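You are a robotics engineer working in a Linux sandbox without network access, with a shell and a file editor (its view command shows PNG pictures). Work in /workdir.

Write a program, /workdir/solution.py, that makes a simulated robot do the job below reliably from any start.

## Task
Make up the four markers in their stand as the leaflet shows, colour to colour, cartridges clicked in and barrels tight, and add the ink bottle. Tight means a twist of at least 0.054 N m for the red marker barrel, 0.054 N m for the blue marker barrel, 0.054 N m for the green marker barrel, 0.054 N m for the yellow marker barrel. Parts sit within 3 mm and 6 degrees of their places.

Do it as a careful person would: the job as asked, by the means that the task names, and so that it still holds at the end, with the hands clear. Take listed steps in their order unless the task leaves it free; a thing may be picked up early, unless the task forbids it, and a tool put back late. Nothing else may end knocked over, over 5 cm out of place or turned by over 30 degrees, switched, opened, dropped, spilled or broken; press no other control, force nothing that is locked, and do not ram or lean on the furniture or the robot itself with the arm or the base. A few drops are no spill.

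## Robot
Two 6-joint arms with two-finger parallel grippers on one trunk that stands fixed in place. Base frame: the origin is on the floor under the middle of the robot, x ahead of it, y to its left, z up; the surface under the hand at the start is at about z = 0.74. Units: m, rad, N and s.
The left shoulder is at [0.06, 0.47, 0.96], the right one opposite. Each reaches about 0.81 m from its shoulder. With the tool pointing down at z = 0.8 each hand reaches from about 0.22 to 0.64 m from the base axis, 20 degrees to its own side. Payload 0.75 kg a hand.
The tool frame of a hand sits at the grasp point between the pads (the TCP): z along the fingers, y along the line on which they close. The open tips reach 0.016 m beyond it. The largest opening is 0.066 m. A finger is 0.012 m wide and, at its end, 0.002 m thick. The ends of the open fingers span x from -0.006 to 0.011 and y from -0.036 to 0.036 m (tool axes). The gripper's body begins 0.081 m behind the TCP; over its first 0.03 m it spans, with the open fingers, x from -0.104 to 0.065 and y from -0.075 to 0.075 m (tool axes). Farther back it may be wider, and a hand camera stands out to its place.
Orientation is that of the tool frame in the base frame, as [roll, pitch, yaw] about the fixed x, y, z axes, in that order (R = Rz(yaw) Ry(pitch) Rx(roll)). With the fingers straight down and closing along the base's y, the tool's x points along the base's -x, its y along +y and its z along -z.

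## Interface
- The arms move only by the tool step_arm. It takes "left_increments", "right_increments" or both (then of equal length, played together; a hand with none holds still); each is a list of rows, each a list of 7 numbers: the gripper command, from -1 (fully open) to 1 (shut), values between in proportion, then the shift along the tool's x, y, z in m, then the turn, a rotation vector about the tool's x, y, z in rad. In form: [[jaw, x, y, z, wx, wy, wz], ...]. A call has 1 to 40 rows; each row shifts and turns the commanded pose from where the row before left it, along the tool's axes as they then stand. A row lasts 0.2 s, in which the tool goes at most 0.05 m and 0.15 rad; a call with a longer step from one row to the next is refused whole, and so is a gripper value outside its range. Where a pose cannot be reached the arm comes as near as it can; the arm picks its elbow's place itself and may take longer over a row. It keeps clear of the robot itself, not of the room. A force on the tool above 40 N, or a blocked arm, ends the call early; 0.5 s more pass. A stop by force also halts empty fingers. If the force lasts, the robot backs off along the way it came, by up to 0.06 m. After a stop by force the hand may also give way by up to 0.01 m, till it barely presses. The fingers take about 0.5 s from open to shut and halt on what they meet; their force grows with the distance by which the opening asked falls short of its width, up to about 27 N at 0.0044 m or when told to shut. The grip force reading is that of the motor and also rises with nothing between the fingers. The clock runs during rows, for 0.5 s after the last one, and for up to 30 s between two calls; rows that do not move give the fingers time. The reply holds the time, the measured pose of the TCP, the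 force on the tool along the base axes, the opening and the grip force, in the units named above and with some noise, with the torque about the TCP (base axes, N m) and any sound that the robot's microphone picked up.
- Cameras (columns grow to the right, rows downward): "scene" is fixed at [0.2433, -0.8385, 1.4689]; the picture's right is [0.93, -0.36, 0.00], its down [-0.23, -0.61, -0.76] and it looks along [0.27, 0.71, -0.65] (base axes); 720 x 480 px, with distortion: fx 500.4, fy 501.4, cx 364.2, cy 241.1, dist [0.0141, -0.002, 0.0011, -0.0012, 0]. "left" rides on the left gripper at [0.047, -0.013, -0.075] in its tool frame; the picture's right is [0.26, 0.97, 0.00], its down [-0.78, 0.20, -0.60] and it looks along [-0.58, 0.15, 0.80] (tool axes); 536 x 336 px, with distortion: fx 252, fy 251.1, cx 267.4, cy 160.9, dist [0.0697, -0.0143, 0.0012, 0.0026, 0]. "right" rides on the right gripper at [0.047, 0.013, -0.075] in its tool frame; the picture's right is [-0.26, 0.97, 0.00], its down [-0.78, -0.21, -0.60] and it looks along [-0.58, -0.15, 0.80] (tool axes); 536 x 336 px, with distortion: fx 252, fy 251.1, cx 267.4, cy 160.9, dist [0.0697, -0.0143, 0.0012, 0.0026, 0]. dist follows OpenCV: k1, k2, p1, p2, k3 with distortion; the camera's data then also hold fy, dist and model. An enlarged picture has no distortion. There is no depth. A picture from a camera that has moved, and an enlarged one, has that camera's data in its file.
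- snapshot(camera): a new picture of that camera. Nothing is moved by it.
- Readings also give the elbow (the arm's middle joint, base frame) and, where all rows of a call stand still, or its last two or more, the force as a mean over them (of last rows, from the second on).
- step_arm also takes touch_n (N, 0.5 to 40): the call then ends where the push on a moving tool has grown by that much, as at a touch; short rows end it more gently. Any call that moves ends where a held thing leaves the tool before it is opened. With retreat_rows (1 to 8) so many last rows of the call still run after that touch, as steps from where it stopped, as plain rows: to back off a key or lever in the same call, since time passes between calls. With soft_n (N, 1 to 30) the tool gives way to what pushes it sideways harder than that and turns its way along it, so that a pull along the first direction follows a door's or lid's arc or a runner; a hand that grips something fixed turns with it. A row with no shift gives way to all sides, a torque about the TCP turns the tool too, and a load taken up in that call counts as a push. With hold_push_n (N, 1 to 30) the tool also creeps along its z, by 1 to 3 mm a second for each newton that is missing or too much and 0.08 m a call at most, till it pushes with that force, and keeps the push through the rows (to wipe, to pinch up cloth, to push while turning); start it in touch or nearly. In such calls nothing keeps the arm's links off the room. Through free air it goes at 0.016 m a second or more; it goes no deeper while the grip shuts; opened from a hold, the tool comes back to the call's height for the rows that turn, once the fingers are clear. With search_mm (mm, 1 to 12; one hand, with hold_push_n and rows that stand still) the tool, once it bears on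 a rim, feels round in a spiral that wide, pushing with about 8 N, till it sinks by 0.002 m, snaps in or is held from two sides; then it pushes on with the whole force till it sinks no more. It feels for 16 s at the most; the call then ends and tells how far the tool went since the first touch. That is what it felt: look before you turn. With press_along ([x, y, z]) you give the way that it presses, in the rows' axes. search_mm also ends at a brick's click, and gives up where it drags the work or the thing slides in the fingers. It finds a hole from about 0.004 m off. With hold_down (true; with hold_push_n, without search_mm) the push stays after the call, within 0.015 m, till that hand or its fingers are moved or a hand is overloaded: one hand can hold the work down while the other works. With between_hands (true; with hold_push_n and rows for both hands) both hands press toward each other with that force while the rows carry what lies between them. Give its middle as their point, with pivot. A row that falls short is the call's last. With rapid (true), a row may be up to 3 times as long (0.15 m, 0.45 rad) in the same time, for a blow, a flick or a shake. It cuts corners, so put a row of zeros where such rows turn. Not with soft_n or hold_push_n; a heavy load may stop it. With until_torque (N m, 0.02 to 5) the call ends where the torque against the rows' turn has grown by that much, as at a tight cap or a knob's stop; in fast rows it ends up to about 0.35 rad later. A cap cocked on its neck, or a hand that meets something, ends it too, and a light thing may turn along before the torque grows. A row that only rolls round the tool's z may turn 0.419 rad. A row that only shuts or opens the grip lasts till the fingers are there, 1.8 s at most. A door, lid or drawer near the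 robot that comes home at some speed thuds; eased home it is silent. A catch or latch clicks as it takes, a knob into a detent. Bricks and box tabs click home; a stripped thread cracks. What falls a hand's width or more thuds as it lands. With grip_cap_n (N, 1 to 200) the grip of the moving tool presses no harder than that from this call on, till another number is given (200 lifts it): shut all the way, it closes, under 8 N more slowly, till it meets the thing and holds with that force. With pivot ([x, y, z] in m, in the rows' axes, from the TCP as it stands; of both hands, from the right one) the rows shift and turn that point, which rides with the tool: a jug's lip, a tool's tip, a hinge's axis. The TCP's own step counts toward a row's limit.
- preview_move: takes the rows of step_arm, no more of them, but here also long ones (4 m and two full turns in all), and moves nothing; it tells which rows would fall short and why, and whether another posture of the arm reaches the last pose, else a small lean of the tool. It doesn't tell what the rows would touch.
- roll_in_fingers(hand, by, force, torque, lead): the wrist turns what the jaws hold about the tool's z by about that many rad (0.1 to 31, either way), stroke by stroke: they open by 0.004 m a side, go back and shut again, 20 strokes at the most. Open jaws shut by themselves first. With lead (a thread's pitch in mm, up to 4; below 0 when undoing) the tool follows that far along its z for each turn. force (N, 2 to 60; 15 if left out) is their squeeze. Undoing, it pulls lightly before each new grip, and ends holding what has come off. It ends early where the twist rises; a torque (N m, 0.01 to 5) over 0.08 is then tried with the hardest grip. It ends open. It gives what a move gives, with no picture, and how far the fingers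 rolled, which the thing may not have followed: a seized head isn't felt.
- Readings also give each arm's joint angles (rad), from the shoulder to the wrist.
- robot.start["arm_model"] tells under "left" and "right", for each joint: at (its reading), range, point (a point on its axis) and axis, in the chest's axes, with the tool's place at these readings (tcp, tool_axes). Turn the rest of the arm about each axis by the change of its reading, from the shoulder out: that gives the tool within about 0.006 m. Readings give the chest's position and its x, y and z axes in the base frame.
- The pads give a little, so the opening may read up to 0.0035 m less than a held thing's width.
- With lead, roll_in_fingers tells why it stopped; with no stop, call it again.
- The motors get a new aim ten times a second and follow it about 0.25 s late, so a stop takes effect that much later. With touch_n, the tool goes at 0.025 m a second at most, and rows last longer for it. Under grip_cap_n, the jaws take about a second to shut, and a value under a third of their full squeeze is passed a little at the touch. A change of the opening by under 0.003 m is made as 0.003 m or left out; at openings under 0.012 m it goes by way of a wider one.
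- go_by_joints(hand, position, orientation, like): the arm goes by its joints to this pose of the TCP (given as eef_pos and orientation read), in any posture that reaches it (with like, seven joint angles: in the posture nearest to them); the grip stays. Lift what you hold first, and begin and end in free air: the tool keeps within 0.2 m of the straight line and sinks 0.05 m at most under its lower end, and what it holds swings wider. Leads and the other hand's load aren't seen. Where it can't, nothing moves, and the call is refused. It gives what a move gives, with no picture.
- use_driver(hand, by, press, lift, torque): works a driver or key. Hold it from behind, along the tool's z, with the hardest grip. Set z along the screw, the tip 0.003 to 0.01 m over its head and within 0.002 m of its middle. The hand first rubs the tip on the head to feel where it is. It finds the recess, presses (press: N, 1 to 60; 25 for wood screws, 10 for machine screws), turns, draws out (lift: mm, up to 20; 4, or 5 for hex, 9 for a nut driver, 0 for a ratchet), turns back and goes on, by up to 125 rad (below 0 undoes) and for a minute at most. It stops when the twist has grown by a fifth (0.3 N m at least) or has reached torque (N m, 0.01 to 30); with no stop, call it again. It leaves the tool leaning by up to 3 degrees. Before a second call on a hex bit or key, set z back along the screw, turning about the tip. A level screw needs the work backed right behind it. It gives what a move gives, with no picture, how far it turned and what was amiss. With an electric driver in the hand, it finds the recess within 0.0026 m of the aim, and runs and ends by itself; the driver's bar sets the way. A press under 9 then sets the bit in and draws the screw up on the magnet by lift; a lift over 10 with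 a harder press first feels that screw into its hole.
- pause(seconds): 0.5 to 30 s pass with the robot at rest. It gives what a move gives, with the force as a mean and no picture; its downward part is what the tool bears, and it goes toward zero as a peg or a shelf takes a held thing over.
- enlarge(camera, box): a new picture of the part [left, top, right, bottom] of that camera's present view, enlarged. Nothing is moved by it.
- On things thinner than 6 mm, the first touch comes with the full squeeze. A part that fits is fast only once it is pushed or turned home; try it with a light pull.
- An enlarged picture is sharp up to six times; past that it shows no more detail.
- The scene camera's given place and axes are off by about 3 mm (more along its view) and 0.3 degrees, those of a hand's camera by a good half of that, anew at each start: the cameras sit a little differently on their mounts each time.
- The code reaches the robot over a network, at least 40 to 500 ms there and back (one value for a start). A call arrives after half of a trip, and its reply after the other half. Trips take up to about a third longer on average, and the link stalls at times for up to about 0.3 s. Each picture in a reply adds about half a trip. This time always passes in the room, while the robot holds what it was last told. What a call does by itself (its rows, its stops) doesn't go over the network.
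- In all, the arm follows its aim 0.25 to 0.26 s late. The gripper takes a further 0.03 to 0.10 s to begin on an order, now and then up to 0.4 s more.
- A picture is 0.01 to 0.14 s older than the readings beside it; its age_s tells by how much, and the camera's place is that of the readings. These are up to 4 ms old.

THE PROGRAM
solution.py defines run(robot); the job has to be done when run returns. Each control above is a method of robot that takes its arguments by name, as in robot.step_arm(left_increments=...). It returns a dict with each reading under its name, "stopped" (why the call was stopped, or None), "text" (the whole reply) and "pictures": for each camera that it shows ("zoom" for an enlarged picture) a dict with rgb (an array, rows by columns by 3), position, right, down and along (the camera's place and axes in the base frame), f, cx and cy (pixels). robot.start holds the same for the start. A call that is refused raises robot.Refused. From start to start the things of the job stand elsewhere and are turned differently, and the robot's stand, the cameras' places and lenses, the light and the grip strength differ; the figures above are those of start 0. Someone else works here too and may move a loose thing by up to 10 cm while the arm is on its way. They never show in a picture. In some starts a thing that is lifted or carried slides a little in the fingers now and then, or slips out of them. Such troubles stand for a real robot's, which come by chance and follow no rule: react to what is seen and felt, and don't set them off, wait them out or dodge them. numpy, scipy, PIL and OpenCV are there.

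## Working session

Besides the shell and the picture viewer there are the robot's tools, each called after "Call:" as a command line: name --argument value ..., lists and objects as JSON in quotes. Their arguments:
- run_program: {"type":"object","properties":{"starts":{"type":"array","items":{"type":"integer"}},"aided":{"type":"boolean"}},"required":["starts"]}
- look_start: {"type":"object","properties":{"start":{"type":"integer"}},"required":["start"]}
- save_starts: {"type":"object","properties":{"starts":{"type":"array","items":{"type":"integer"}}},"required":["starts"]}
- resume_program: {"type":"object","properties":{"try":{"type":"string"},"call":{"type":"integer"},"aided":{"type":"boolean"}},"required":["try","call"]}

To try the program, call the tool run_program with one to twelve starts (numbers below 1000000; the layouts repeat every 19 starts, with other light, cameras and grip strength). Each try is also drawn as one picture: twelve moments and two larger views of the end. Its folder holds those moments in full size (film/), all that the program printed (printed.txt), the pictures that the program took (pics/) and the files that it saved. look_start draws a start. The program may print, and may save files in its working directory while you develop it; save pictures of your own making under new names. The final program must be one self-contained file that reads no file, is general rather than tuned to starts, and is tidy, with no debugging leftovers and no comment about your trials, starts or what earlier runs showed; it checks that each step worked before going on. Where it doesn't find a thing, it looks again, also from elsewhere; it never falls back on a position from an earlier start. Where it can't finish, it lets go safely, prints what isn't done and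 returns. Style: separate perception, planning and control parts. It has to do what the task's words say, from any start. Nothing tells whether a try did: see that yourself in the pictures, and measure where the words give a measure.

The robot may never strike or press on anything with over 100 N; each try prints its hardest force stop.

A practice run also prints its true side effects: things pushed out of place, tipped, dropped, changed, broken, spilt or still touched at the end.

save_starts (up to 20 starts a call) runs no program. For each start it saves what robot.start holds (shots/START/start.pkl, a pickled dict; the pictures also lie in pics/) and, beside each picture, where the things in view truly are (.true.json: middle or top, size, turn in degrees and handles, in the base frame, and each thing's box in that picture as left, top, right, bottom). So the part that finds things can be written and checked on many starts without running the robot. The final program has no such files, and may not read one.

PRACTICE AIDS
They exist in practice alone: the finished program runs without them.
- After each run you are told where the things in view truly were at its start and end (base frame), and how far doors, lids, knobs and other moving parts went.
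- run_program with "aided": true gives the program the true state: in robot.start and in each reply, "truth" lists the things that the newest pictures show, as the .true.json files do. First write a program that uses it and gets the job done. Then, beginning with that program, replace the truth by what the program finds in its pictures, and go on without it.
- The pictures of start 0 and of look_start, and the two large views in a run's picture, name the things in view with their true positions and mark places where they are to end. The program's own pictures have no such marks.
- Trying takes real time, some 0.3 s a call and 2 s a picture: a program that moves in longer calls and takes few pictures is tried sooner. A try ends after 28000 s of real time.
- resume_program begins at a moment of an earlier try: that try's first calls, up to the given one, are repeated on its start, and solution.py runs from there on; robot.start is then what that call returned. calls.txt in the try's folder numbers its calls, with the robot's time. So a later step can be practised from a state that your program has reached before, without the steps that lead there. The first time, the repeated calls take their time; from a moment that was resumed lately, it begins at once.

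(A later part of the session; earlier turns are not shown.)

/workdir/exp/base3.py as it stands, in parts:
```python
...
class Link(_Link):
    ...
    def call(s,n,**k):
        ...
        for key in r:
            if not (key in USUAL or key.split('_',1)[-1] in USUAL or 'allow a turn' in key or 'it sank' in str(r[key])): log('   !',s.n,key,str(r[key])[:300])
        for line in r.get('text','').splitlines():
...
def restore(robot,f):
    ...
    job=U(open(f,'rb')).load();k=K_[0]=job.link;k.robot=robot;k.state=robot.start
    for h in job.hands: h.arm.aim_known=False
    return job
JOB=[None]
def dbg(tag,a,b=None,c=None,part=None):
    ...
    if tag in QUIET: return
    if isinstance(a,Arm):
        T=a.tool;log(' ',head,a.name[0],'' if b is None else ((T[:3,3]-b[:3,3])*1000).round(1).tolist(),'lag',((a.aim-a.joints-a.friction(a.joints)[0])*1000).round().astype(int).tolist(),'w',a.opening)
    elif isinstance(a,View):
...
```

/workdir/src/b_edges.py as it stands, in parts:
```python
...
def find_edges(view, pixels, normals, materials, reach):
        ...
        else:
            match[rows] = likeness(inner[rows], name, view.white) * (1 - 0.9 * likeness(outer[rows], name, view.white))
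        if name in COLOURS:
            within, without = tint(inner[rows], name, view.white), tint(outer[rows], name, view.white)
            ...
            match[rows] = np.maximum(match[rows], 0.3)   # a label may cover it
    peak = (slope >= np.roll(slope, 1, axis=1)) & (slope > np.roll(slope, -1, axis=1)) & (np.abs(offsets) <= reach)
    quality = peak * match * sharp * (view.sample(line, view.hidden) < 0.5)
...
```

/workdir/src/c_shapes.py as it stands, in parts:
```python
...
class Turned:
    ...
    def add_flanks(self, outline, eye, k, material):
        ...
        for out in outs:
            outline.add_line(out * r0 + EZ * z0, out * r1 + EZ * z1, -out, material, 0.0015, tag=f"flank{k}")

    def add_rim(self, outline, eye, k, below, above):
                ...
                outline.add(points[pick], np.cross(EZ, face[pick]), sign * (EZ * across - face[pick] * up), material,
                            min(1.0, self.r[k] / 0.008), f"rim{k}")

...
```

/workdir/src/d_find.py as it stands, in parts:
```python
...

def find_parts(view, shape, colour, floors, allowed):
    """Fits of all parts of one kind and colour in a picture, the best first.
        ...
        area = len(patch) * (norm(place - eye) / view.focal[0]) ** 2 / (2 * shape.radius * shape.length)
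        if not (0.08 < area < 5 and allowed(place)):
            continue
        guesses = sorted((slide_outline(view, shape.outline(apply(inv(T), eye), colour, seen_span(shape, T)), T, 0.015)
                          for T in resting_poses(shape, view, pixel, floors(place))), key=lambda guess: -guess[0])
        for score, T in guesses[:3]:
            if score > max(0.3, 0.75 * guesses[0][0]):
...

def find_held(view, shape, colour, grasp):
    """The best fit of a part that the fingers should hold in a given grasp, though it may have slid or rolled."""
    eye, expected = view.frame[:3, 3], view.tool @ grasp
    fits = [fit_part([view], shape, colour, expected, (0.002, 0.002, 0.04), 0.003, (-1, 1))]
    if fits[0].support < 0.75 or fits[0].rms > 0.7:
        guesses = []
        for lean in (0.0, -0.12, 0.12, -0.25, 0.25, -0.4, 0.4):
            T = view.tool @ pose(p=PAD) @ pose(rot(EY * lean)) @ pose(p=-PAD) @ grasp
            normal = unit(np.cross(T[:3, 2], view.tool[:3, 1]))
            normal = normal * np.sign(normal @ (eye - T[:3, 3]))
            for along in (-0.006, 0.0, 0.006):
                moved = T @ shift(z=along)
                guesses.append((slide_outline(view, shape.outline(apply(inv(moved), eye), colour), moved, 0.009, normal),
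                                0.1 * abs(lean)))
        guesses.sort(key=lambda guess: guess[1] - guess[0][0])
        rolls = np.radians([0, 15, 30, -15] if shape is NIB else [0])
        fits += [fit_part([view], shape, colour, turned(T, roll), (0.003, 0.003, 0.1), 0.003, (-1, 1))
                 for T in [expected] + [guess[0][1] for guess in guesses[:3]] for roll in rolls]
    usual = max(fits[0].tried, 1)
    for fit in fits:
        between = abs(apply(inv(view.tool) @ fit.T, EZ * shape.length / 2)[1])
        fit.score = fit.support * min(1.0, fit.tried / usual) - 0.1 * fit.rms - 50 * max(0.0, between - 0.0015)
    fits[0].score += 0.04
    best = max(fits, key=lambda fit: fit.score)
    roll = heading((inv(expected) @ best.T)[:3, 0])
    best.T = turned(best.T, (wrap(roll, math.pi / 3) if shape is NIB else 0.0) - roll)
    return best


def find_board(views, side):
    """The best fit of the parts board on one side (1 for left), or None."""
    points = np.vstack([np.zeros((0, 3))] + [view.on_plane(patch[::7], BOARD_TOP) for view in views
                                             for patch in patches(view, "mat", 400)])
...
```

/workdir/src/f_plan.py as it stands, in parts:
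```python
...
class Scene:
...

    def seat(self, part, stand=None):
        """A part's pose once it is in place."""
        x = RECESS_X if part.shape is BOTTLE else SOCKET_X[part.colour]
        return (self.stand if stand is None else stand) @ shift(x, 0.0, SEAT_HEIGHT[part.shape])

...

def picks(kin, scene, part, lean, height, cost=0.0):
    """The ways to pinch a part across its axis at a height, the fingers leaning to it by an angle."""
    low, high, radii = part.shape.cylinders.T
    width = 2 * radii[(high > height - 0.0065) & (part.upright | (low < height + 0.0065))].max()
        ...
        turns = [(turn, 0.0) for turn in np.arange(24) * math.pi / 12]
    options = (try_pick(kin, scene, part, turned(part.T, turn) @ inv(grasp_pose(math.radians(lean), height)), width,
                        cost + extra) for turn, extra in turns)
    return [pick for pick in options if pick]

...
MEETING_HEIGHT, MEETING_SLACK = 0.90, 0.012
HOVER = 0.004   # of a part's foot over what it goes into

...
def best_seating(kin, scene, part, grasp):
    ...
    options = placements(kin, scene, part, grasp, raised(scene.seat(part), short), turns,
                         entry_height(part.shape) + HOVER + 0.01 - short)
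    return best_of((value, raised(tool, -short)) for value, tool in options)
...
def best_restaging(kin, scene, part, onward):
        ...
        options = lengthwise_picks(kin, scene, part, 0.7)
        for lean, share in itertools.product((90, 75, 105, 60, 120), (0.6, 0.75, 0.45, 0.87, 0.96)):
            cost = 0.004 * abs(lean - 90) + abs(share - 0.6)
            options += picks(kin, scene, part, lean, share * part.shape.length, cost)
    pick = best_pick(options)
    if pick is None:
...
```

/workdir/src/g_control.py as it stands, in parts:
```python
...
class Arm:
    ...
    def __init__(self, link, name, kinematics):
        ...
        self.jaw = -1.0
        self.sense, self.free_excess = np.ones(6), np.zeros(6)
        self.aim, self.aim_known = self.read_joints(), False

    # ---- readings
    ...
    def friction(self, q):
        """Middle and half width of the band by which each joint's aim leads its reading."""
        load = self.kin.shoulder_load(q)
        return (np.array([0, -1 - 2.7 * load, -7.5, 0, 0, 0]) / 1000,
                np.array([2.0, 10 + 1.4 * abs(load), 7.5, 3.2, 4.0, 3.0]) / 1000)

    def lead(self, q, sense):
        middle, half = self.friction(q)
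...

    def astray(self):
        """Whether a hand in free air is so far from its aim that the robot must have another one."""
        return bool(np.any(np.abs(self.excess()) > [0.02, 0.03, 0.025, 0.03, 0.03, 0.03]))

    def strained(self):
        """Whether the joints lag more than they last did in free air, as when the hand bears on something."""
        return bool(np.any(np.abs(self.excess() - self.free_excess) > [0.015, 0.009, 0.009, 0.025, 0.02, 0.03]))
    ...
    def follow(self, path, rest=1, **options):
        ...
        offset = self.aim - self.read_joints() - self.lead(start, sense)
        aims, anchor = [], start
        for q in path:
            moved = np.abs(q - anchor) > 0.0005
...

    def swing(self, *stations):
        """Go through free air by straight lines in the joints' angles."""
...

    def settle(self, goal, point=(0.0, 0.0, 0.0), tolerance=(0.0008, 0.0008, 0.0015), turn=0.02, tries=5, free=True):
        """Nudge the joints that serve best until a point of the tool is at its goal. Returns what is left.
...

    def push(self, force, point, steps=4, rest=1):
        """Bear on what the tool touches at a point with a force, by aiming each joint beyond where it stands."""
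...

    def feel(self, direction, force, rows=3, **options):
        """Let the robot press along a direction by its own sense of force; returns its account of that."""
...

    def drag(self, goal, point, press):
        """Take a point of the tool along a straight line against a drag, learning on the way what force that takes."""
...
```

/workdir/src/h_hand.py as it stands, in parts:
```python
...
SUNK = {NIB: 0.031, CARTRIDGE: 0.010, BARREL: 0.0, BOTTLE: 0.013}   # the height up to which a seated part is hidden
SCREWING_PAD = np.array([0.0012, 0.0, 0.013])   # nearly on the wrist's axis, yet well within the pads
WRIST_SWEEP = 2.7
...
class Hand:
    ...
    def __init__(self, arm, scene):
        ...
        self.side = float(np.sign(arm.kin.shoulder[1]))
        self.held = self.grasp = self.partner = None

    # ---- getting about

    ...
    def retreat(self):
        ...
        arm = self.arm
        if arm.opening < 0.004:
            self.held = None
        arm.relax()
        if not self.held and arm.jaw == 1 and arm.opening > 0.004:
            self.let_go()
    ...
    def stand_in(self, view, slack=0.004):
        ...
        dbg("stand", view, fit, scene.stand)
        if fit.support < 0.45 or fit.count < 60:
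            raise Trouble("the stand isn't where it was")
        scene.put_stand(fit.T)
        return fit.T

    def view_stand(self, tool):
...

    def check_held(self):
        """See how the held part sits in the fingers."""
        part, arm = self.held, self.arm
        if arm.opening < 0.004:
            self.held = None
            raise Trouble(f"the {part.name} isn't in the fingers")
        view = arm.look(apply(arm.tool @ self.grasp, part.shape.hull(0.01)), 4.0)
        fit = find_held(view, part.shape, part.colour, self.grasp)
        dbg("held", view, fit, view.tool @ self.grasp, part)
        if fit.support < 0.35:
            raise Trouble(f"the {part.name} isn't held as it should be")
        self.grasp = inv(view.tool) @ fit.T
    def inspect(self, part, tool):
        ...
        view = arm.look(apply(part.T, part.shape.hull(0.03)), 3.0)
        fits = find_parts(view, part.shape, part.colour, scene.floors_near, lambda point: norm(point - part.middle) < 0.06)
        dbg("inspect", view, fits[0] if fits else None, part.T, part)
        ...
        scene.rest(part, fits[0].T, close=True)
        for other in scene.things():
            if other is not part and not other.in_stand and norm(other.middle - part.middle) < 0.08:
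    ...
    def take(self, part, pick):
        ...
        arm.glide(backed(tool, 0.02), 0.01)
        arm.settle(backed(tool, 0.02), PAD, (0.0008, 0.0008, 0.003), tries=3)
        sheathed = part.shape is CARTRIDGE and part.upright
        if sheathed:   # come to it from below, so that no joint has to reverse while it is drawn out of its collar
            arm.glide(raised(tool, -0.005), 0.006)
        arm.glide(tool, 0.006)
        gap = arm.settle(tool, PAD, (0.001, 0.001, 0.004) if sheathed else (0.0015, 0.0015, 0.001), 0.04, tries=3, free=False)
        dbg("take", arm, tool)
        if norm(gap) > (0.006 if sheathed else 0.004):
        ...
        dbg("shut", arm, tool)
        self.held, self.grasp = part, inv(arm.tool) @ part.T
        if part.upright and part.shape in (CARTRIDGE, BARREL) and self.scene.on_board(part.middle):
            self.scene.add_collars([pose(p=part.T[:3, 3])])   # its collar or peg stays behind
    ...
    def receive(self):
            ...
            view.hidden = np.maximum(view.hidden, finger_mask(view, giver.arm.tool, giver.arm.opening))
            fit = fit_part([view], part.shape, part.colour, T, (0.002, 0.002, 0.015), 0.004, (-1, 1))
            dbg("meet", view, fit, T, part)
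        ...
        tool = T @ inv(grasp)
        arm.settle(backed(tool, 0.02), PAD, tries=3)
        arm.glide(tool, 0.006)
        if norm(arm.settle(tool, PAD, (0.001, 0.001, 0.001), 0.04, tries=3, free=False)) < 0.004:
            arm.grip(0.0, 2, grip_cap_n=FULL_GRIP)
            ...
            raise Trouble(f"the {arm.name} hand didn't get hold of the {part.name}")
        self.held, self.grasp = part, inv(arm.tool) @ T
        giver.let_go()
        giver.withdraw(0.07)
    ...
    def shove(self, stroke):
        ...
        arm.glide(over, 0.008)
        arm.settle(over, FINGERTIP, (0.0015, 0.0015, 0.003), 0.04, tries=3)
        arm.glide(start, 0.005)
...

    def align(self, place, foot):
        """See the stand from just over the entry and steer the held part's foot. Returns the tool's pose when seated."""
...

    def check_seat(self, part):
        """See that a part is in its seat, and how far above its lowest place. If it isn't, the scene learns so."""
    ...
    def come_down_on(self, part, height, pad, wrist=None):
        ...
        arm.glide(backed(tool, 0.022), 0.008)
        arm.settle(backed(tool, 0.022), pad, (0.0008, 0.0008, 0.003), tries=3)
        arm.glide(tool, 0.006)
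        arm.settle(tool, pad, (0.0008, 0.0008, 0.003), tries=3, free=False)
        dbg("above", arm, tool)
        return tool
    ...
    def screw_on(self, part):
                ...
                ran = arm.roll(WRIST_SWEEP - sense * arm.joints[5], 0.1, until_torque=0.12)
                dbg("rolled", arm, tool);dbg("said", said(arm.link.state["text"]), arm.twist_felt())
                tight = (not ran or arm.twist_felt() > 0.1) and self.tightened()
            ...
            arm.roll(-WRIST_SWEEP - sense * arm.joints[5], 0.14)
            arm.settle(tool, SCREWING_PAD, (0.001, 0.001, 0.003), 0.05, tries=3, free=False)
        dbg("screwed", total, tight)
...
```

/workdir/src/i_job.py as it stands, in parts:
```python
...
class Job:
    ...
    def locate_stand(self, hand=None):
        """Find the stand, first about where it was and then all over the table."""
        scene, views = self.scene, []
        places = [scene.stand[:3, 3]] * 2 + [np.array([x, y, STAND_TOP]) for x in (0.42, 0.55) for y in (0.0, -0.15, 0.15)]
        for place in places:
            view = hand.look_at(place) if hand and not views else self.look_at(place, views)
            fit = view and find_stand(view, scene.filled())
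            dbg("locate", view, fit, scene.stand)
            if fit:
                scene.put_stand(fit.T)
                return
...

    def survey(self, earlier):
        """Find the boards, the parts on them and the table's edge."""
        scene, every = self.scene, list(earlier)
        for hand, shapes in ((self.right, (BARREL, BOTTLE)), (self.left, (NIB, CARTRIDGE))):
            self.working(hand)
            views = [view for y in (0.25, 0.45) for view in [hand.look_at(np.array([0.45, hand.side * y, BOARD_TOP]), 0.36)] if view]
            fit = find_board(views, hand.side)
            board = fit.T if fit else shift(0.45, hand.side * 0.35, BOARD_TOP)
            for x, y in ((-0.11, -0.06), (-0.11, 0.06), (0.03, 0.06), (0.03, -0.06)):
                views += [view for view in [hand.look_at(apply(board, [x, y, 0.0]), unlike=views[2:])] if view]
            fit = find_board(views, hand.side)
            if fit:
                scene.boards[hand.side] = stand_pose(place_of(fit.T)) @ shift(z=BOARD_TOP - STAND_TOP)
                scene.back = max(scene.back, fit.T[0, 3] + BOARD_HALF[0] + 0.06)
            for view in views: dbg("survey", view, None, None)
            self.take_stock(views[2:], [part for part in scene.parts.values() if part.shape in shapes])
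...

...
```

View /workdir/v/a.png

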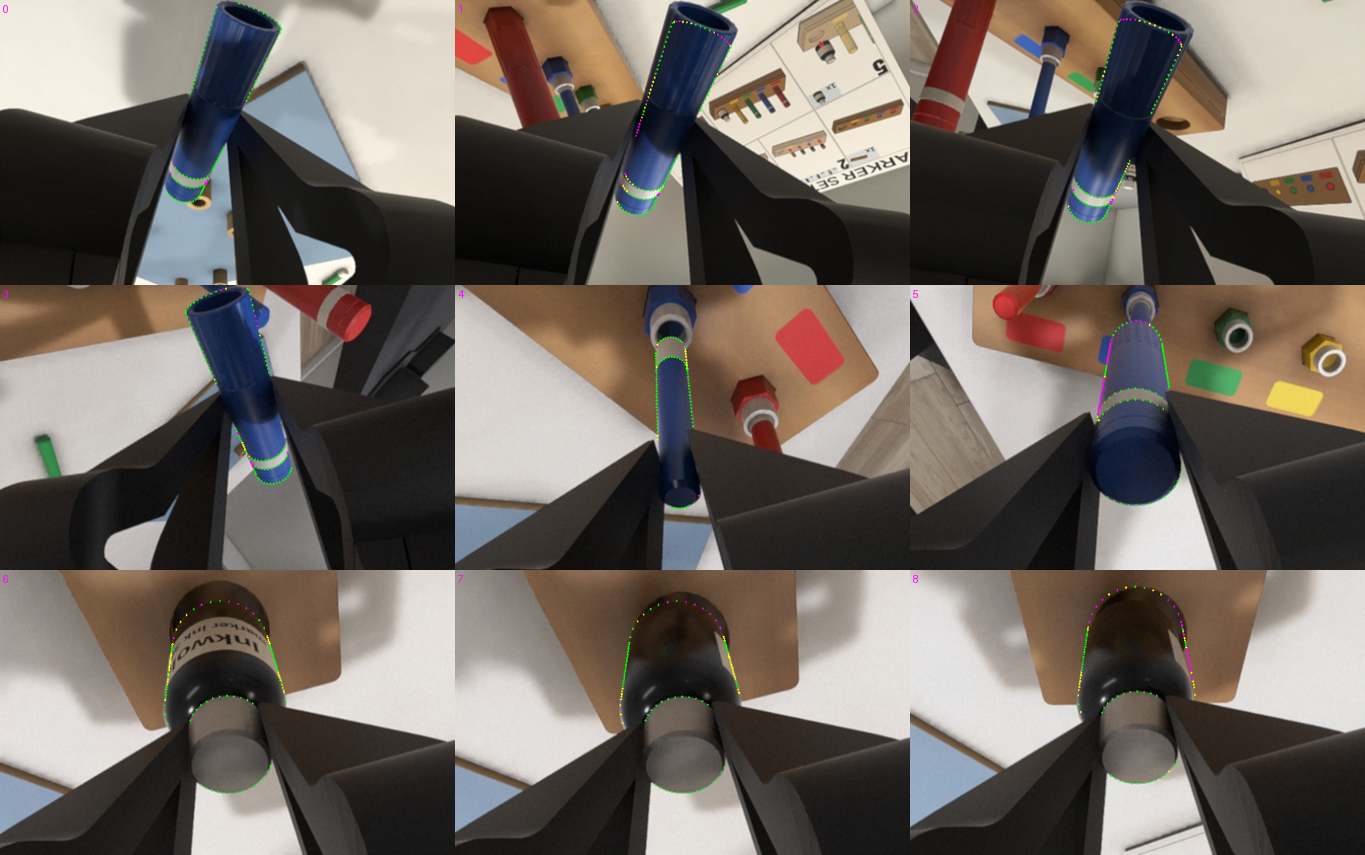

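```bash
cd /workdir && python3 - <<'E'
exec(open('/workdir/tools/sub.py').read())
f='src/b_edges.py'
cut(f,'''        else:
            match[rows] = likeness(inner[rows], name, view.white) * (1 - 0.9''','''    peak = (slope''','''        else:
            alike = likeness(inner[rows], name, view.white)
            if name in COLOURS:
                within, without = tint(inner[rows], name, view.white), tint(outer[rows], name, view.white)
                alike = np.maximum(alike, 0.6 * ramp(within - without, 0.05, 0.2) * ramp(within, -0.05, 0.1))
            match[rows] = alike * (1 - 0.9 * likeness(outer[rows], name, view.white))
            if name == "dark":   # a label may cover it
                match[rows] = np.maximum(match[rows], 0.3)
''')
f='src/d_find.py'
sub(f,'''def find_parts(view''','''def merit_of(fit, usual):
    """How convincing a fit is, if about a `usual` number of its outline's points should show."""
    return fit.support * min(1.0, fit.tried / max(usual, 1)) - 0.2 * fit.rms


def refit_part(view, shape, colour, T, spread, reach=0.004, span=None, jolt=0.003):
    """Fit a part near a pose; as long as that isn't convincing, try again from a little to every side."""
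    best = fit_part([view], shape, colour, T, spread, reach, span)
    usual = best.tried
    for _ in range(3):
        if merit_of(best, usual) > 0.78:
            break
        start = best.T if best.support > 0.4 else T
        fits = [fit_part([view], shape, colour, start @ pose(p=jolt * way), spread, reach, span)
                for way in np.vstack([np.eye(3), -np.eye(3), 2 * EZ, -2 * EZ])]
        other = max(fits, key=lambda fit: merit_of(fit, usual))
        if merit_of(other, usual) < merit_of(best, usual) + 0.04:
            break
        best = other
    return best


def find_parts(view''')
cut(f,'def find_held(','def find_board(','''def find_held(view, shape, colour, grasp):
    """The best fit of a part that the fingers should hold in a given grasp, though it may have slid or rolled."""
    eye, expected = view.frame[:3, 3], view.tool @ grasp
    fits = [refit_part(view, shape, colour, expected, (0.002, 0.002, 0.04), 0.003, (-1, 1))]
    usual = fits[0].tried
    if merit_of(fits[0], usual) < 0.68:
        guesses = []
        for lean in (0.0, -0.12, 0.12, -0.25, 0.25, -0.4, 0.4):
            T = view.tool @ pose(p=PAD) @ pose(rot(EY * lean)) @ pose(p=-PAD) @ grasp
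            normal = unit(np.cross(T[:3, 2], view.tool[:3, 1]))
            normal = normal * np.sign(normal @ (eye - T[:3, 3]))
            for along in (-0.006, 0.0, 0.006):
                moved = T @ shift(z=along)
                guesses.append((slide_outline(view, shape.outline(apply(inv(moved), eye), colour), moved, 0.009, normal),
                                0.1 * abs(lean)))
        guesses.sort(key=lambda guess: guess[1] - guess[0][0])
        rolls = np.radians([0, 15, 30, -15] if shape is NIB else [0])
        others = [fit_part([view], shape, colour, turned(T, roll), (0.003, 0.003, 0.1), 0.003, (-1, 1))
                  for T in [expected] + [guess[0][1] for guess in guesses[:5]] for roll in rolls]
        others.sort(key=lambda fit: -merit_of(fit, usual))
        fits += [refit_part(view, shape, colour, fit.T, (0.003, 0.003, 0.1), 0.003, (-1, 1)) for fit in others[:2]]
    for fit in fits:
        between = abs(apply(inv(view.tool) @ fit.T, EZ * shape.length / 2)[1])
        fit.score = merit_of(fit, usual) - 50 * max(0.0, between - 0.002)
    fits[0].score += 0.04
    best = max(fits, key=lambda fit: fit.score)
    roll = heading((inv(expected) @ best.T)[:3, 0])
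    best.T = turned(best.T, (wrap(roll, math.pi / 3) if shape is NIB else 0.0) - roll)
    return best


''')
E
cat > tools/t16.py <<'E'
exec(open('/workdir/tools/dev.py').read())
import time
KK={k.kind:k for k in(NIB,CARTRIDGE,BARREL,BOTTLE)}
out=[];t0=time.time();rng=np.random.default_rng(0);bad=np.zeros(2);N=0
for v in views('held',os.environ.get('RUN','038')):
    K=KK[v.x['kind']];c=v.x['colour'];P=v.x['prior']
    f=find_held(v,K,c,inv(v.tool)@P);g=inv(v.tool)@f.T;e=[];N+=2
    for kind in (0,0,1,1):
        if kind==0: G=pose(p=PAD)@twist(rng.normal(0,1,6)*[.002,.001,.002,.02,.03,.02])@pose(p=-PAD)@g
        else: G=pose(p=PAD)@pose(rot(EY*rng.uniform(-.3,.3)))@pose(p=-PAD)@g@shift(z=rng.uniform(-.008,.008))
        h=find_held(v,K,c,G);d=max(norm(apply(h.T,EZ*z)-apply(f.T,EZ*z)) for z in(0,K.length))*1000
        if d>1.5: bad[kind]+=1;e.append(f'{"ab"[kind]}{d:.0f}/{h.support:.2f}')
    out.append(f"{v.file.split('view_')[1][:3]}{(c or 'x')[0]}{K.kind.split()[-1][:3]} {f.support:.2f}/{f.rms:.1f} "+' '.join(e))
print(' | '.join(out),bad/N,time.time()-t0)
E
python3 tools/t16.py
```

```text
029yuni 0.88/0.4 b2/0.88 | 030yuni 0.87/0.3  | 033yuni 0.83/0.5  | 035yuni 0.77/0.6  | 040guni 0.86/0.4  | 041guni 0.86/0.3 b2/0.88 | 044guni 0.79/0.6  | 046guni 0.78/0.5  | 053buni 0.88/0.5  | 054buni 0.90/0.5  | 057buni 0.82/0.6  | 059buni 0.77/0.5  | 063buni 0.82/0.5  | 073runi 0.73/0.5  | 074runi 0.73/0.4  | 077runi 0.79/0.4  | 079runi 0.77/0.5  | 084buni 0.83/0.4 b2/0.83 | 085buni 0.88/0.3  | 088buni 0.81/0.5 b10/0.35 | 090buni 0.74/0.5  | 111rcar 0.90/0.4 b6/0.79 | 113rcar 0.66/0.6  | 119bcar 0.89/0.5  | 121bcar 0.89/0.6  | 126gcar 0.93/0.2 b6/0.78 | 128gcar 0.86/0.6 a2/0.85 b2/0.84 b3/0.77 | 140bcar 0.71/0.5 b6/0.68 b5/0.69 | 141bcar 0.89/0.3  | 144bcar 0.76/0.7 a4/0.77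 a4/0.78 b3/0.77 b4/0.80 | 146bcar 0.85/0.4  | 152gcar 0.99/0.5  | 153gcar 1.00/0.2 b7/0.93 | 156gcar 0.94/0.2 b5/0.85 | 158gcar 0.86/0.6 a3/0.81 a2/0.81 b6/0.81 b2/0.81 | 199bbar 0.90/0.4  | 201bbar 0.66/0.4 b29/0.55 b10/0.45 | 204bbar 0.62/0.3 b6/0.42 b109/0.74 | 209rbar 0.94/0.4  | 211rbar 0.67/0.4  | 219bbar 0.94/0.3  | 220bbar 0.96/0.5  | 223bbar 0.96/0.4  | 225bbar 0.81/0.5 b19/0.40 b17/0.39 | 228bbar 0.83/0.5  | 233bbar 0.91/0.3 b7/0.81 | 234bbar 0.75/0.6  | 235bbar 0.80/0.6 a2/0.79 | 238bbar 0.90/0.3  | 240bbar 0.90/0.5  | 243bbar 0.86/0.5 b12/0.48 | 248bbar 0.92/0.3  | 249bbar 0.83/0.3  | 252bbar 0.95/0.3  | 256xbot 0.81/0.6 b4/0.72 | 258xbot 0.78/0.7 b6/0.69 b7/0.72 | 262xbot 0.75/0.7 b18/0.72 b7/0.66 | 268xbot 0.86/0.4 b11/0.62 | 270xbot 0.75/0.7 a5/0.72 b5/0.72 | 274xbot 0.77/0.7 b4/0.57 | 280xbot 0.96/0.5  | 282xbot 0.84/0.7 b6/0.67 | 286xbot 0.88/0.7 a5/0.67 | 292xbot 0.83/0.5 b17/0.67 | 294xbot 0.76/0.5 b5/0.80 [0.0615 0.2692] 145.33003115653992
```

```bash
cd /workdir && python3 - <<'E'
exec(open('/workdir/tools/sub.py').read())
f='src/c_shapes.py'
sub(f,'material, 0.0015, tag=f"flank{k}")','material, 0.002, tag=f"flank{k}")')
sub(f,'min(1.0, self.r[k] / 0.008), f"rim{k}")','min(1.0, self.r[k] / 0.004), f"rim{k}")')
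f='src/d_find.py'
sub(f,'''        between = abs(apply(inv(view.tool) @ fit.T, EZ * shape.length / 2)[1])
        fit.score = merit_of(fit, usual) - 50 * max(0.0, between - 0.002)
''','''        between = abs(apply(inv(view.tool) @ fit.T, EZ * shape.length / 2)[1])
        beside = norm(apply(inv(fit.T) @ view.tool, PAD)[:2])
        fit.score = merit_of(fit, usual) - 50 * (max(0.0, between - 0.002) + max(0.0, beside - 0.006))
''')
sub(f,"if merit_of(best, usual) > 0.78:","if merit_of(best, usual) > 0.83:")
sub(f,"merit_of(best, usual) + 0.04:","merit_of(best, usual) + 0.025:")
E
python3 tools/t16.py | tr '|' '\n' | grep -v "^ [0-9]*[a-z]* [0-9./]*  *$" | tr '\n' '|'
```

```text
029yuni 0.86/0.4  | 084buni 0.86/0.4 b2/0.86 | 085buni 0.88/0.3 b4/0.84 | 088buni 0.82/0.5 b10/0.39 | 113rcar 0.71/0.5 a2/0.73 | 126gcar 0.91/0.2 a2/0.95 | 128gcar 0.92/0.8 b5/0.83 | 140bcar 0.62/0.3 a2/0.60 b7/0.63 b5/0.63 | 141bcar 0.87/0.4 b8/0.90 | 144bcar 0.85/0.6 b3/0.83 b2/0.85 | 146bcar 0.87/0.5 a2/0.92 | 153gcar 1.00/0.2 b7/0.89 | 201bbar 0.69/0.4 b28/0.87 b10/0.47 | 204bbar 0.65/0.3 b6/0.43 b10/0.40 | 225bbar 0.80/0.5 b18/0.46 b17/0.39 | 234bbar 0.75/0.6 a11/0.90 b2/0.72 b2/0.73 | 235bbar 0.78/0.6 a7/0.88 | 240bbar 0.88/0.5 b42/0.83 | 243bbar 0.86/0.5 b16/0.42 | 256xbot 0.87/0.6 b6/0.71 | 258xbot 0.77/0.6 b8/0.69 | 262xbot 0.76/0.6 b7/0.67 b5/0.71 | 268xbot 0.84/0.4 b11/0.62 | 270xbot 0.78/0.7 a5/0.72 b5/0.72 b5/0.75 | 282xbot 0.80/0.7 a4/0.71 b4/0.71 | 286xbot 0.90/0.7 a6/0.68 | 292xbot 0.85/0.4 b9/0.69 | 294xbot 0.77/0.4 b5/0.79 [0.0692 0.2308] 140.8564760684967|
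```

```bash
cd /workdir && grep "said.*\(torque\|[0-9]\.[0-9]* $\)" runs/038_start9/log.txt | sed -n 1,8p | cut -c1-20,150-400; grep -A1 rolled runs/038_start9/log.txt | grep said | rev | cut -c1-24 | rev; cat > /tmp/a.py <<'E'
exec(open('/workdir/tools/dev.py').read())
for r in('038','036_start0','036_start11','036_start12','036_start17'):
    j=state(r,'survey');sc=j.scene
    print(r,[(apply(inv(sc.boards[1 if c.T[1,3]>-.1 else -1]),c.T[:3,3])[:2]*1000).round().astype(int).tolist() for c in sc.collars])
    print('   cart',[(apply(inv(sc.boards[1]),c.T[:3,3])[:2]*1000).round().astype(int).tolist() for c in sc.things() if c.shape is CARTRIDGE])
E
python3 /tmp/a.py
```

```text
  982 said stopped i
038 [[-101, -19], [-40, 65], [-110, 65], [-111, -85], [56, 27], [-40, -85], [56, 86], [56, -32], [53, -94]]
   cart [[55, -33], [58, 85], [54, -92], [54, 25]]
036_start0 [[-101, -20], [-110, -85], [-110, 65], [-40, 65], [56, 85], [-40, -85], [55, 27], [55, -31], [54, -93]]
   cart [[48, -29], [55, 85], [54, -91], [55, 25]]
036_start11 [[-39, 65], [-110, -87], [-110, 64], [57, 84], [-39, -86], [56, 26], [55, -32], [55, -90]]
   cart [[65, -33], [57, 84], [55, -90], [52, 38]]
036_start12 [[-101, -19], [-40, 65], [-110, 65], [-110, -86], [55, 85], [-39, -86], [55, 27], [53, -91], [55, -31]]
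   cart [[50, -25], [55, 85], [55, 26]]
036_start17 [[-101, -19], [-120, -27], [-40, -85], [-110, 66], [-40, 66], [-110, -86], [55, -89], [55, 26], [55, 84], [55, -33]]
   cart [[55, -34], [56, 80], [55, -96], [55, 26]]bash: rev: command not found
bash: rev: command not found
```

```bash
cd /workdir && python3 - <<'E'
exec(open('/workdir/tools/sub.py').read())
f='src/d_find.py'
sub(f,'''        fit.score = merit_of(fit, usual) - 50 * (max(0.0, between - 0.002) + max(0.0, beside - 0.006))
''','''        slid = max(norm(apply(fit.T, end) - apply(expected, end)) for end in (0 * EZ, shape.length * EZ))
        fit.score = merit_of(fit, usual) - 50 * (max(0.0, between - 0.002) + max(0.0, beside - 0.006)) - 4 * slid
''')
sub(f,"    fits[0].score += 0.04\n","")
sub(f,'''        if not (0.08 < area < 5 and allowed(place)):
            continue
        guesses = sorted((slide_outline(view, shape.outline(apply(inv(T), eye), colour, seen_span(shape, T)), T, 0.015)
                          for T in resting_poses(shape, view, pixel, floors(place))), key=lambda guess: -guess[0])
''','''        if not 0.08 < area < 5:
            continue
        guesses = sorted((slide_outline(view, shape.outline(apply(inv(T), eye), colour, seen_span(shape, T)), T, 0.015)
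                          for T in resting_poses(shape, view, pixel, floors(place)) if allowed(T[:3, 3])),
                         key=lambda guess: -guess[0])
''')

f='src/g_control.py'
sub(f,'''        self.sense, self.free_excess = np.ones(6), np.zeros(6)
''','''        self.sense, self.free_excess = np.ones(6), np.zeros(6)
        self.extra_lag = np.zeros((2, 6))   # beyond the usual friction, as learnt: moving backward, moving forward
''')
cut(f,'''        load = self.kin.shoulder_load(q)
''','''    def lead(self''','''        load, (backward, forward) = self.kin.shoulder_load(q), self.extra_lag
        middle = np.array([0, -1 - 2.7 * load, -7.5, 0, 0, 0]) / 1000 + (forward + backward) / 2
        half = np.array([2.0, 10 + 1.4 * abs(load), 7.5, 3.2, 4.0, 3.0]) / 1000 + (forward - backward) / 2
        return middle, np.maximum(half, 0.001)

    def learn_friction(self, moved):
        """Correct the friction of the joints that have just moved freely by the lag that they show."""
        q = self.joints
        miss = self.aim - q - self.lead(q, self.sense)
        if self.aim_known and q[2] - self.kin.crank > 0.7 and np.abs(miss).max() < 0.025:
            self.extra_lag[(self.sense > 0).astype(int), np.arange(6)] += 0.2 * np.clip(miss, -0.008, 0.008) * moved

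''')
cut(f,'''    def astray(self):''','''    def strained(self):''','''    def astray(self):
        """Whether a hand in free air is so far from its aim that the robot must have another one."""
        miss = self.kin.jacobian(self.joints) @ self.excess()
        return norm(miss[:3]) > 0.012 or norm(miss[3:]) > 0.05

''')
cut(f,'''        aims, anchor = [], start
''','''    def swing(self''','''        aims, anchor, run = [], start, np.zeros(6)
        for q in path:
            step = np.where(np.abs(q - anchor) > 0.0005, q - anchor, 0.0)
            run = np.where(step * sense < 0, 0.0, run) + np.abs(step)
            sense, anchor = np.where(step, np.sign(step), sense), anchor + step
            if self.aim_known:
                offset = offset * np.where((sense != self.sense) | (np.abs(q - start) > 0.03), 0.0, 1.0)
            aims.append(q + self.lead(q, sense) + offset)
        self.sense = sense
        ran = self.send(aims, rest, **options)
        dbg("follow", self, run)
        self.learn_friction(run > 0.02)
        return ran

''')
cut(f,'''    def settle(self''','''    def push(self''','''    def gap_to(self, goal, point):
        """The shift of a point of the tool and the turn that would bring the tool to a pose."""
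        T = self.tool
        return np.concatenate([apply(goal, point) - apply(T, point), rotvec(goal[:3, :3] @ T[:3, :3].T)])

    def nudge(self, gap, point, tolerance):
        """Close a small gap with the joints that serve best. Returns the motion that this should give."""
        q = self.joints
        J = self.kin.jacobian(q, point)
        step = best_nudge(J / tolerance[:, None], gap / tolerance, self.sense, self.friction(q)[1])
        sense = np.where(step, np.sign(step), self.sense)
        self.send([self.aim + step + 0.8 * (self.lead(q, sense) - self.lead(q, self.sense))])
        self.sense = sense
        return J @ step

    def settle(self, goal, point, sideways=0.0008, vertical=0.003, turn=0.02, tries=3, free=True):
        """Nudge a point of the tool until it is within some tolerances of its goal. Returns the shift that is left.

        Unless the hand is known to be `free`, it gives up on feeling something in its way.
        """
        for attempt in range(tries + 1):
            gap = self.gap_to(goal, point)
            there = norm(gap[:2]) < sideways and abs(gap[2]) < vertical and norm(gap[3:]) < turn
            if free:
                self.free_excess = self.excess()
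            if there or attempt == tries or self.strained():
                return gap[:3]
            self.nudge(gap, point, np.array([sideways, sideways, vertical, turn, turn, turn]))

    def lower(self, goal, point, steer_above=0.0):
        """Let a point of the tool down in small steps, till it is at its goal or bears lightly on something.

        Below a height over the goal it isn't steered any more, so that a hole can guide it. Returns its height.
        """
        tolerance, owed = np.array([0.0005, 0.0005, 0.001, 0.025, 0.025, 0.025]), 0.0
        for _ in range(12):
            gap = self.gap_to(goal, point)
            height = -gap[2]
            if height < 0.0008 or owed > 0.003:
                break
            gap *= height > steer_above
            gap[2] = -min(height, 0.004)
            expected = self.nudge(gap, point, tolerance)[2]
            owed = max(0.0, owed - expected - height - self.gap_to(goal, point)[2])
            dbg("lower", self, goal, point)
        return height

''')

f='src/f_plan.py'
sub(f,"HOVER = 0.004 ","HOVER = 0.006 ")
sub(f,"entry_height(part.shape) + HOVER + 0.01 - short)","entry_height(part.shape) + HOVER + 0.008 - short)")
sub(f,'''    def seat(self, part, stand=None):
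        """A part's pose once it is in place."""
        x = RECESS_X if part.shape is BOTTLE else SOCKET_X[part.colour]
        return (self.stand if stand is None else stand) @ shift''','''    def put_board(self, side, T):
        """Take a board, with all that is on it, to be at a new pose."""
        T = stand_pose(place_of(T)) @ shift(z=BOARD_TOP - STAND_TOP)
        if side in self.boards:
            move, back = T @ inv(self.boards[side]), inv(self.boards[side])
            for part in [*self.parts.values(), *self.collars]:
                where = part.last_seen if part.T is None else part.middle
                if where is not None and np.all(np.abs(apply(back, where)[:2]) < BOARD_HALF):
                    part.T, part.last_seen = None if part.T is None else move @ part.T, apply(move, where)
        self.boards[side] = T

    def seat(self, part):
        """A part's pose once it is in place."""
        x = RECESS_X if part.shape is BOTTLE else SOCKET_X[part.colour]
        return self.stand @ shift''')
sub(f,'''def picks(kin, scene, part, lean, height, cost=0.0):
    """The ways to pinch a part across its axis at a height, the fingers leaning to it by an angle."""
''','''def picks(kin, scene, part, lean, height, cost=0.0, skew=0.0):
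    """The ways to pinch a part across its axis at a height, the fingers leaning to it by an angle.

    With a skew they come askew to a lying part, which then swivels as they shut.
    """
''')
sub(f,'''    options = (try_pick(kin, scene, part, turned(part.T, turn) @ inv(grasp_pose(math.radians(lean), height)), width,
                        cost + extra) for turn, extra in turns)
''','''    pinch = apply(part.T, EZ * height)
    T = pose(rot(EZ * skew), pinch) @ pose(p=-pinch) @ part.T
    width = (width + 0.014 * abs(math.sin(skew))) / math.cos(skew)
    options = (try_pick(kin, scene, part, turned(T, turn) @ inv(grasp_pose(math.radians(lean), height)), width,
                        cost + extra) for turn, extra in turns)
''')
sub(f,'''        for lean, share in itertools.product((90, 75, 105, 60, 120), (0.6, 0.75, 0.45, 0.87, 0.96)):
            cost = 0.004 * abs(lean - 90) + abs(share - 0.6)
            options += picks(kin, scene, part, lean, share * part.shape.length, cost)
''','''        for skew in (0.0, 0.35, -0.35, 0.7, -0.7):
            for lean, share in itertools.product((90, 75, 105, 60, 120, 45, 135), (0.6, 0.75, 0.45, 0.87, 0.96)):
                cost = 0.004 * abs(lean - 90) + abs(share - 0.6)
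                options += picks(kin, scene, part, lean, share * part.shape.length, cost, skew)
            if options:
                break
''')

f='src/f_shove.py'
f='src/h_hand.py'
sub(f,'''SCREWING_PAD =''','''# Per kind of part: how far over its seat it meets the rim of its close fit, and below what height it is safely in.
MOUTH = {NIB: (0.012, 0.005), CARTRIDGE: (0.0089, 0.0048), BARREL: (0.0089, 0.016), BOTTLE: (0.012, 0.005)}
PROBES = np.vstack([np.zeros(3), 0.0013 * ring(3), 0.0017 * ring(3, math.pi / 3)])   # where to try for a hole
SCREWING_PAD =''')
sub(f,'''        self.held = self.grasp = self.partner = None
''','''        self.held = self.grasp = self.partner = None
        self.fumbles = 0   # setbacks with the present grasp
''')
sub(f,'''        if arm.opening < 0.004:
            self.held = None
        arm.relax()
''','''        self.still_holds()
        arm.relax()
''')
sub(f,'''    def check_held(self):
        """See how the held part sits in the fingers."""
        part, arm = self.held, self.arm
        if arm.opening < 0.004:
            self.held = None
            raise Trouble(f"the {part.name} isn't in the fingers")
''','''    def still_holds(self):
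        """Whether a part is between the fingers; one that has slipped out is to be looked for under them."""
        if self.held and self.arm.opening < 0.004:
            self.held.last_seen, self.held = apply(self.arm.tool, PAD), None
        return self.held is not None

    def check_held(self):
        """See how the held part sits in the fingers."""
        part, arm = self.held, self.arm
        if not self.still_holds():
            raise Trouble(f"the {part.name} isn't in the fingers")
''')
sub(f,'''        if fit.support < 0.35:
            raise Trouble(f"the {part.name} isn't held as''','''        if fit.support < 0.5:
            raise Trouble(f"the {part.name} isn't held as''')
sub(f,'''        if fit.support < 0.45 or fit.count < 60:
            raise Trouble("the stand isn't where it was")
        scene.put_stand(fit.T)
        return fit.T
''','''        if fit.support < 0.55 or fit.count < 15:
            raise Trouble("the stand isn't where it was")
        scene.put_stand(fit.T)
        return fit.T
''')
cut(f,'''        fits = find_parts(view, part.shape, part.colour, scene.floors_near, lambda''','''        for other in scene.things():''','''        fits = [refit_part(view, part.shape, part.colour, part.T, (0.005, 0.003, 0.08), 0.005)]
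        if fits[0].support < 0.75:
            fits += find_parts(view, part.shape, part.colour, scene.floors_near, lambda point: norm(point - part.middle) < 0.1)
        fit = max(fits, key=lambda fit: fit.support)
        dbg("inspect", view, fit, part.T, part)
        if fit.support < 0.6 or norm(apply(fit.T, EZ * part.shape.length / 2) - part.middle) > 0.016:
            part.lose()
            raise Trouble(f"the {part.name} isn't where it was")
        scene.rest(part, fit.T, close=True)
''')
cut(f,'''        arm.settle(backed(tool, 0.02), PAD, (0.0008, 0.0008, 0.003), tries=3)
        sheathed''','''        dbg("take", arm, tool)''','''        arm.settle(backed(tool, 0.02), PAD)
        sheathed = part.shape is CARTRIDGE and part.upright
        if sheathed:   # come to it from below, so that no joint has to reverse while it is drawn out of its collar
            arm.glide(raised(tool, -0.005), 0.006)
            arm.glide(tool, 0.006)
            arm.settle(tool, PAD, 0.001, 0.004, 0.04, free=False)
        else:
            arm.glide(raised(tool, 0.004), 0.006)
            arm.lower(tool, PAD)
        gap = arm.gap_to(tool, PAD)[:3]
''')
sub(f,'''        self.held, self.grasp = part, inv(arm.tool) @ part.T
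''','''        self.held, self.grasp, self.fumbles = part, inv(arm.tool) @ part.T, 0
''')
sub(f,'''        self.held, self.grasp = part, inv(arm.tool) @ T
''','''        self.held, self.grasp, self.fumbles = part, inv(arm.tool) @ T, 0
''')
sub(f,"fit = fit_part([view], part.shape, part.colour, T, (0.002, 0.002, 0.015), 0.004, (-1, 1))","fit = refit_part(view, part.shape, part.colour, T, (0.002, 0.002, 0.015), 0.004, (-1, 1))")
sub(f,'''        arm.settle(backed(tool, 0.02), PAD, tries=3)
        arm.glide(tool, 0.006)
        if norm(arm.settle(tool, PAD, (0.001, 0.001, 0.001), 0.04, tries=3, free=False)) < 0.004:''','''        arm.settle(backed(tool, 0.02), PAD, vertical=0.0015)
        arm.glide(tool, 0.006)
        if norm(arm.settle(tool, PAD, 0.001, 0.001, 0.04, free=False)) < 0.004:''')
sub(f,'''        arm.glide(tool, 0.006)
        arm.settle(tool, PAD, (0.004, 0.004, 0.001), 0.06, tries=2, free=False)
''','''        arm.glide(raised(tool, 0.005), 0.006)
        arm.lower(tool, PAD, 0.002)
''')
sub(f,"arm.settle(over, FINGERTIP, (0.0015, 0.0015, 0.003), 0.04, tries=3)","arm.settle(over, FINGERTIP, 0.0015, turn=0.04)")
cut(f,'''    def align(self, place, foot):''','''    def check_seat(self''','''    def align(self, place):
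        """See the stand from just over the entry. Returns the tool's pose with the held part seated."""
        self.arm.glide(raised(self.scene.stand @ place, entry_height(self.held.shape) + HOVER) @ inv(self.grasp), 0.005)
        return self.stand_in(self.arm.look(), 0.003) @ place @ inv(self.grasp)

    def probe(self, seated, foot):
        """Let the held part down toward a pose and press it lightly. Returns how far above that it stays."""
        arm, shape = self.arm, self.held.shape
        mouth, before = MOUTH[shape][0], math.inf
        for height in (entry_height(shape) + HOVER, entry_height(shape) - 0.008, mouth + HOVER):
            if mouth + HOVER <= height < -arm.gap_to(seated, foot)[2] + 0.005:
                if -arm.gap_to(seated, foot)[2] > height + 0.005:
                    arm.glide(raised(seated, height), 0.005)
                arm.settle(raised(seated, height), foot, 0.0005, 0.004, 0.025, 4, free=height > entry_height(shape))
                dbg("align", arm, raised(seated, height), foot)
                if arm.strained():
                    return -arm.gap_to(seated, foot)[2]
        height = arm.lower(raised(seated, -0.003), foot, mouth + 0.006) - 0.003
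        while height < before - 0.0015:
            arm.push(-EZ * 5, foot, 2)
            before, height = height, -arm.gap_to(seated, foot)[2]
            dbg("press", arm, seated, foot)
        arm.relax()
        return height

    def insert(self):
        """Put the held part into its seat, feeling for the way in, and let go of it."""
        part, arm = self.held, self.arm
        seated, (mouth, safely_in) = self.align(self.approach_seat()), MOUTH[part.shape]
        foot = apply(self.grasp, EZ * (NIB_POINT if part.shape is NIB else 0.0))
        arm.link.heard = ""
        for aside in PROBES:
            height = self.probe(pose(p=aside) @ seated, foot)
            if height < safely_in or height > mouth + 0.008 or not self.still_holds():
                break
            for up in (0.014, 0.008):
                arm.glide(raised(seated, height + up), 0.004)
        if height > safely_in or not self.held:
            raise Trouble(f"the {part.name} didn't go in")
        part.clicked = "snap" in arm.link.heard
        self.let_go()
        self.scene.put_in(part)
        self.withdraw(0.05)

''')
sub(f,'''        arm.settle(backed(tool, 0.022), pad, (0.0008, 0.0008, 0.003), tries=3)
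        arm.glide(tool, 0.006)
        arm.settle(tool, pad, (0.0008, 0.0008, 0.003), tries=3, free=False)
''','''        arm.settle(backed(tool, 0.022), pad)
        arm.glide(tool, 0.006)
        arm.settle(tool, pad, free=False)
''')
sub(f,"arm.settle(tool, SCREWING_PAD, (0.001, 0.001, 0.003), 0.05, tries=3, free=False)","arm.settle(tool, SCREWING_PAD, 0.001, turn=0.05, free=False)")
sub(f,'''dbg("rolled", arm, tool);dbg("said", said(arm.link.state["text"]), arm.twist_felt())''','''dbg("rolled", arm, tool);dbg("twist", round(arm.twist_felt(), 3))''')
cut('src/g_control.py','''    def feel(self''','''    def drag(self''','')

f='src/i_job.py'
cut(f,'''        for hand, shapes in ((self.right''','''            for view in views: dbg''','''        for hand, shapes in ((self.right, (BARREL, BOTTLE)), (self.left, (NIB, CARTRIDGE))):
            views = self.view_board(hand)
            fit = find_board(views, hand.side)
            board = fit.T if fit else shift(0.45, hand.side * 0.35, BOARD_TOP)
            for x, y in ((-0.11, -0.06), (-0.11, 0.06), (0.03, 0.06), (0.03, -0.06)):
                views += [view for view in [hand.look_at(apply(board, [x, y, 0.0]), unlike=views[2:])] if view]
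            fit = find_board(views, hand.side)
            if fit:
                scene.put_board(hand.side, fit.T)
                scene.back = max(scene.back, fit.T[0, 3] + BOARD_HALF[0] + 0.06)
''')
sub(f,'''    def survey(self, earlier):''','''    def view_board(self, hand):
        """Pictures that take in the whole of the board on a hand's side."""
        self.working(hand)
        return [view for y in (0.25, 0.45) for view in [hand.look_at(np.array([0.45, hand.side * y, BOARD_TOP]), 0.36)] if view]

    def survey(self, earlier):''')
sub(f,'''        scene, views = self.scene, []
        last = scene.stand''','''        scene, views = self.scene, []
        if part.last_seen is not None and scene.on_board(part.last_seen):   # the whole board may have been moved
            hand = min(self.hands, key=lambda hand: norm(part.last_seen - hand.kin.shoulder))
            fit = find_board(self.view_board(hand), hand.side)
            dbg("board", fit and place_of(fit.T), place_of(scene.boards[hand.side]))
            if fit and norm(fit.T[:2, 3] - scene.boards.get(hand.side, fit.T)[:2, 3]) > 0.006:
                scene.put_board(hand.side, fit.T)
        last = scene.stand''')
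sub(f,'''            if hand.held and hand.held.setbacks % 2 == 0:
                self.lay_down(hand)
''','''            hand.fumbles += 1
            if hand.held and hand.fumbles > 2:
                self.lay_down(hand)
''')

f='exp/base3.py'
sub(f,'''    if isinstance(a,Arm):
        T=a.tool;log(' ',head,a.name[0],'' if b is None else ((T[:3,3]-b[:3,3])*1000).round(1).tolist(),''','''    if tag=='follow':
        pickle.dump((k.n,a.name,a.joints,a.aim,a.sense,b,a.aim_known,a.kin.shoulder_load(a.joints),a.lead(a.joints,a.sense)),open('follow.pkl','ab'))
    elif isinstance(a,Arm):
        T=a.tool;log(' ',head,a.name[0],'' if b is None else (-a.gap_to(b,np.zeros(3) if c is None else c)[:3]*1000).round(1).tolist(),''')
sub(f,"or 'allow a turn' in key or","or 'allow a turn' in key or 'it has an f' in key or")
sub(f,"    for h in job.hands: h.arm.aim_known=False\n","    for h in job.hands: h.arm.aim_known=False;h.__dict__.setdefault('fumbles',0);h.arm.__dict__.setdefault('extra_lag',np.zeros((2,6)))\n")
E
cat > exp/g2.py <<'E'
def run(robot):
    job=JOB[0]=restore(robot,'/workdir/runs/038_start9/state_survey.pkl');sc=job.scene
    for shape in (NIB,CARTRIDGE):
        for _ in range(14):
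            if job.due(shape): job.attempt(job.advance,job.due(shape))
    print('left:',[p.name for p in sc.parts.values() if not p.done],round(time.process_time()))
E
tools/b.sh exp/base3.py exp/g2.py; python3 tools/lint.py
```

```text
undefined set()
unused ['near_to', 'Job', 'true_pose', 'said', 'calibrate_arms', 'assemble', 'persistent_id', 'persistent_load']
twice {'Link'}
```

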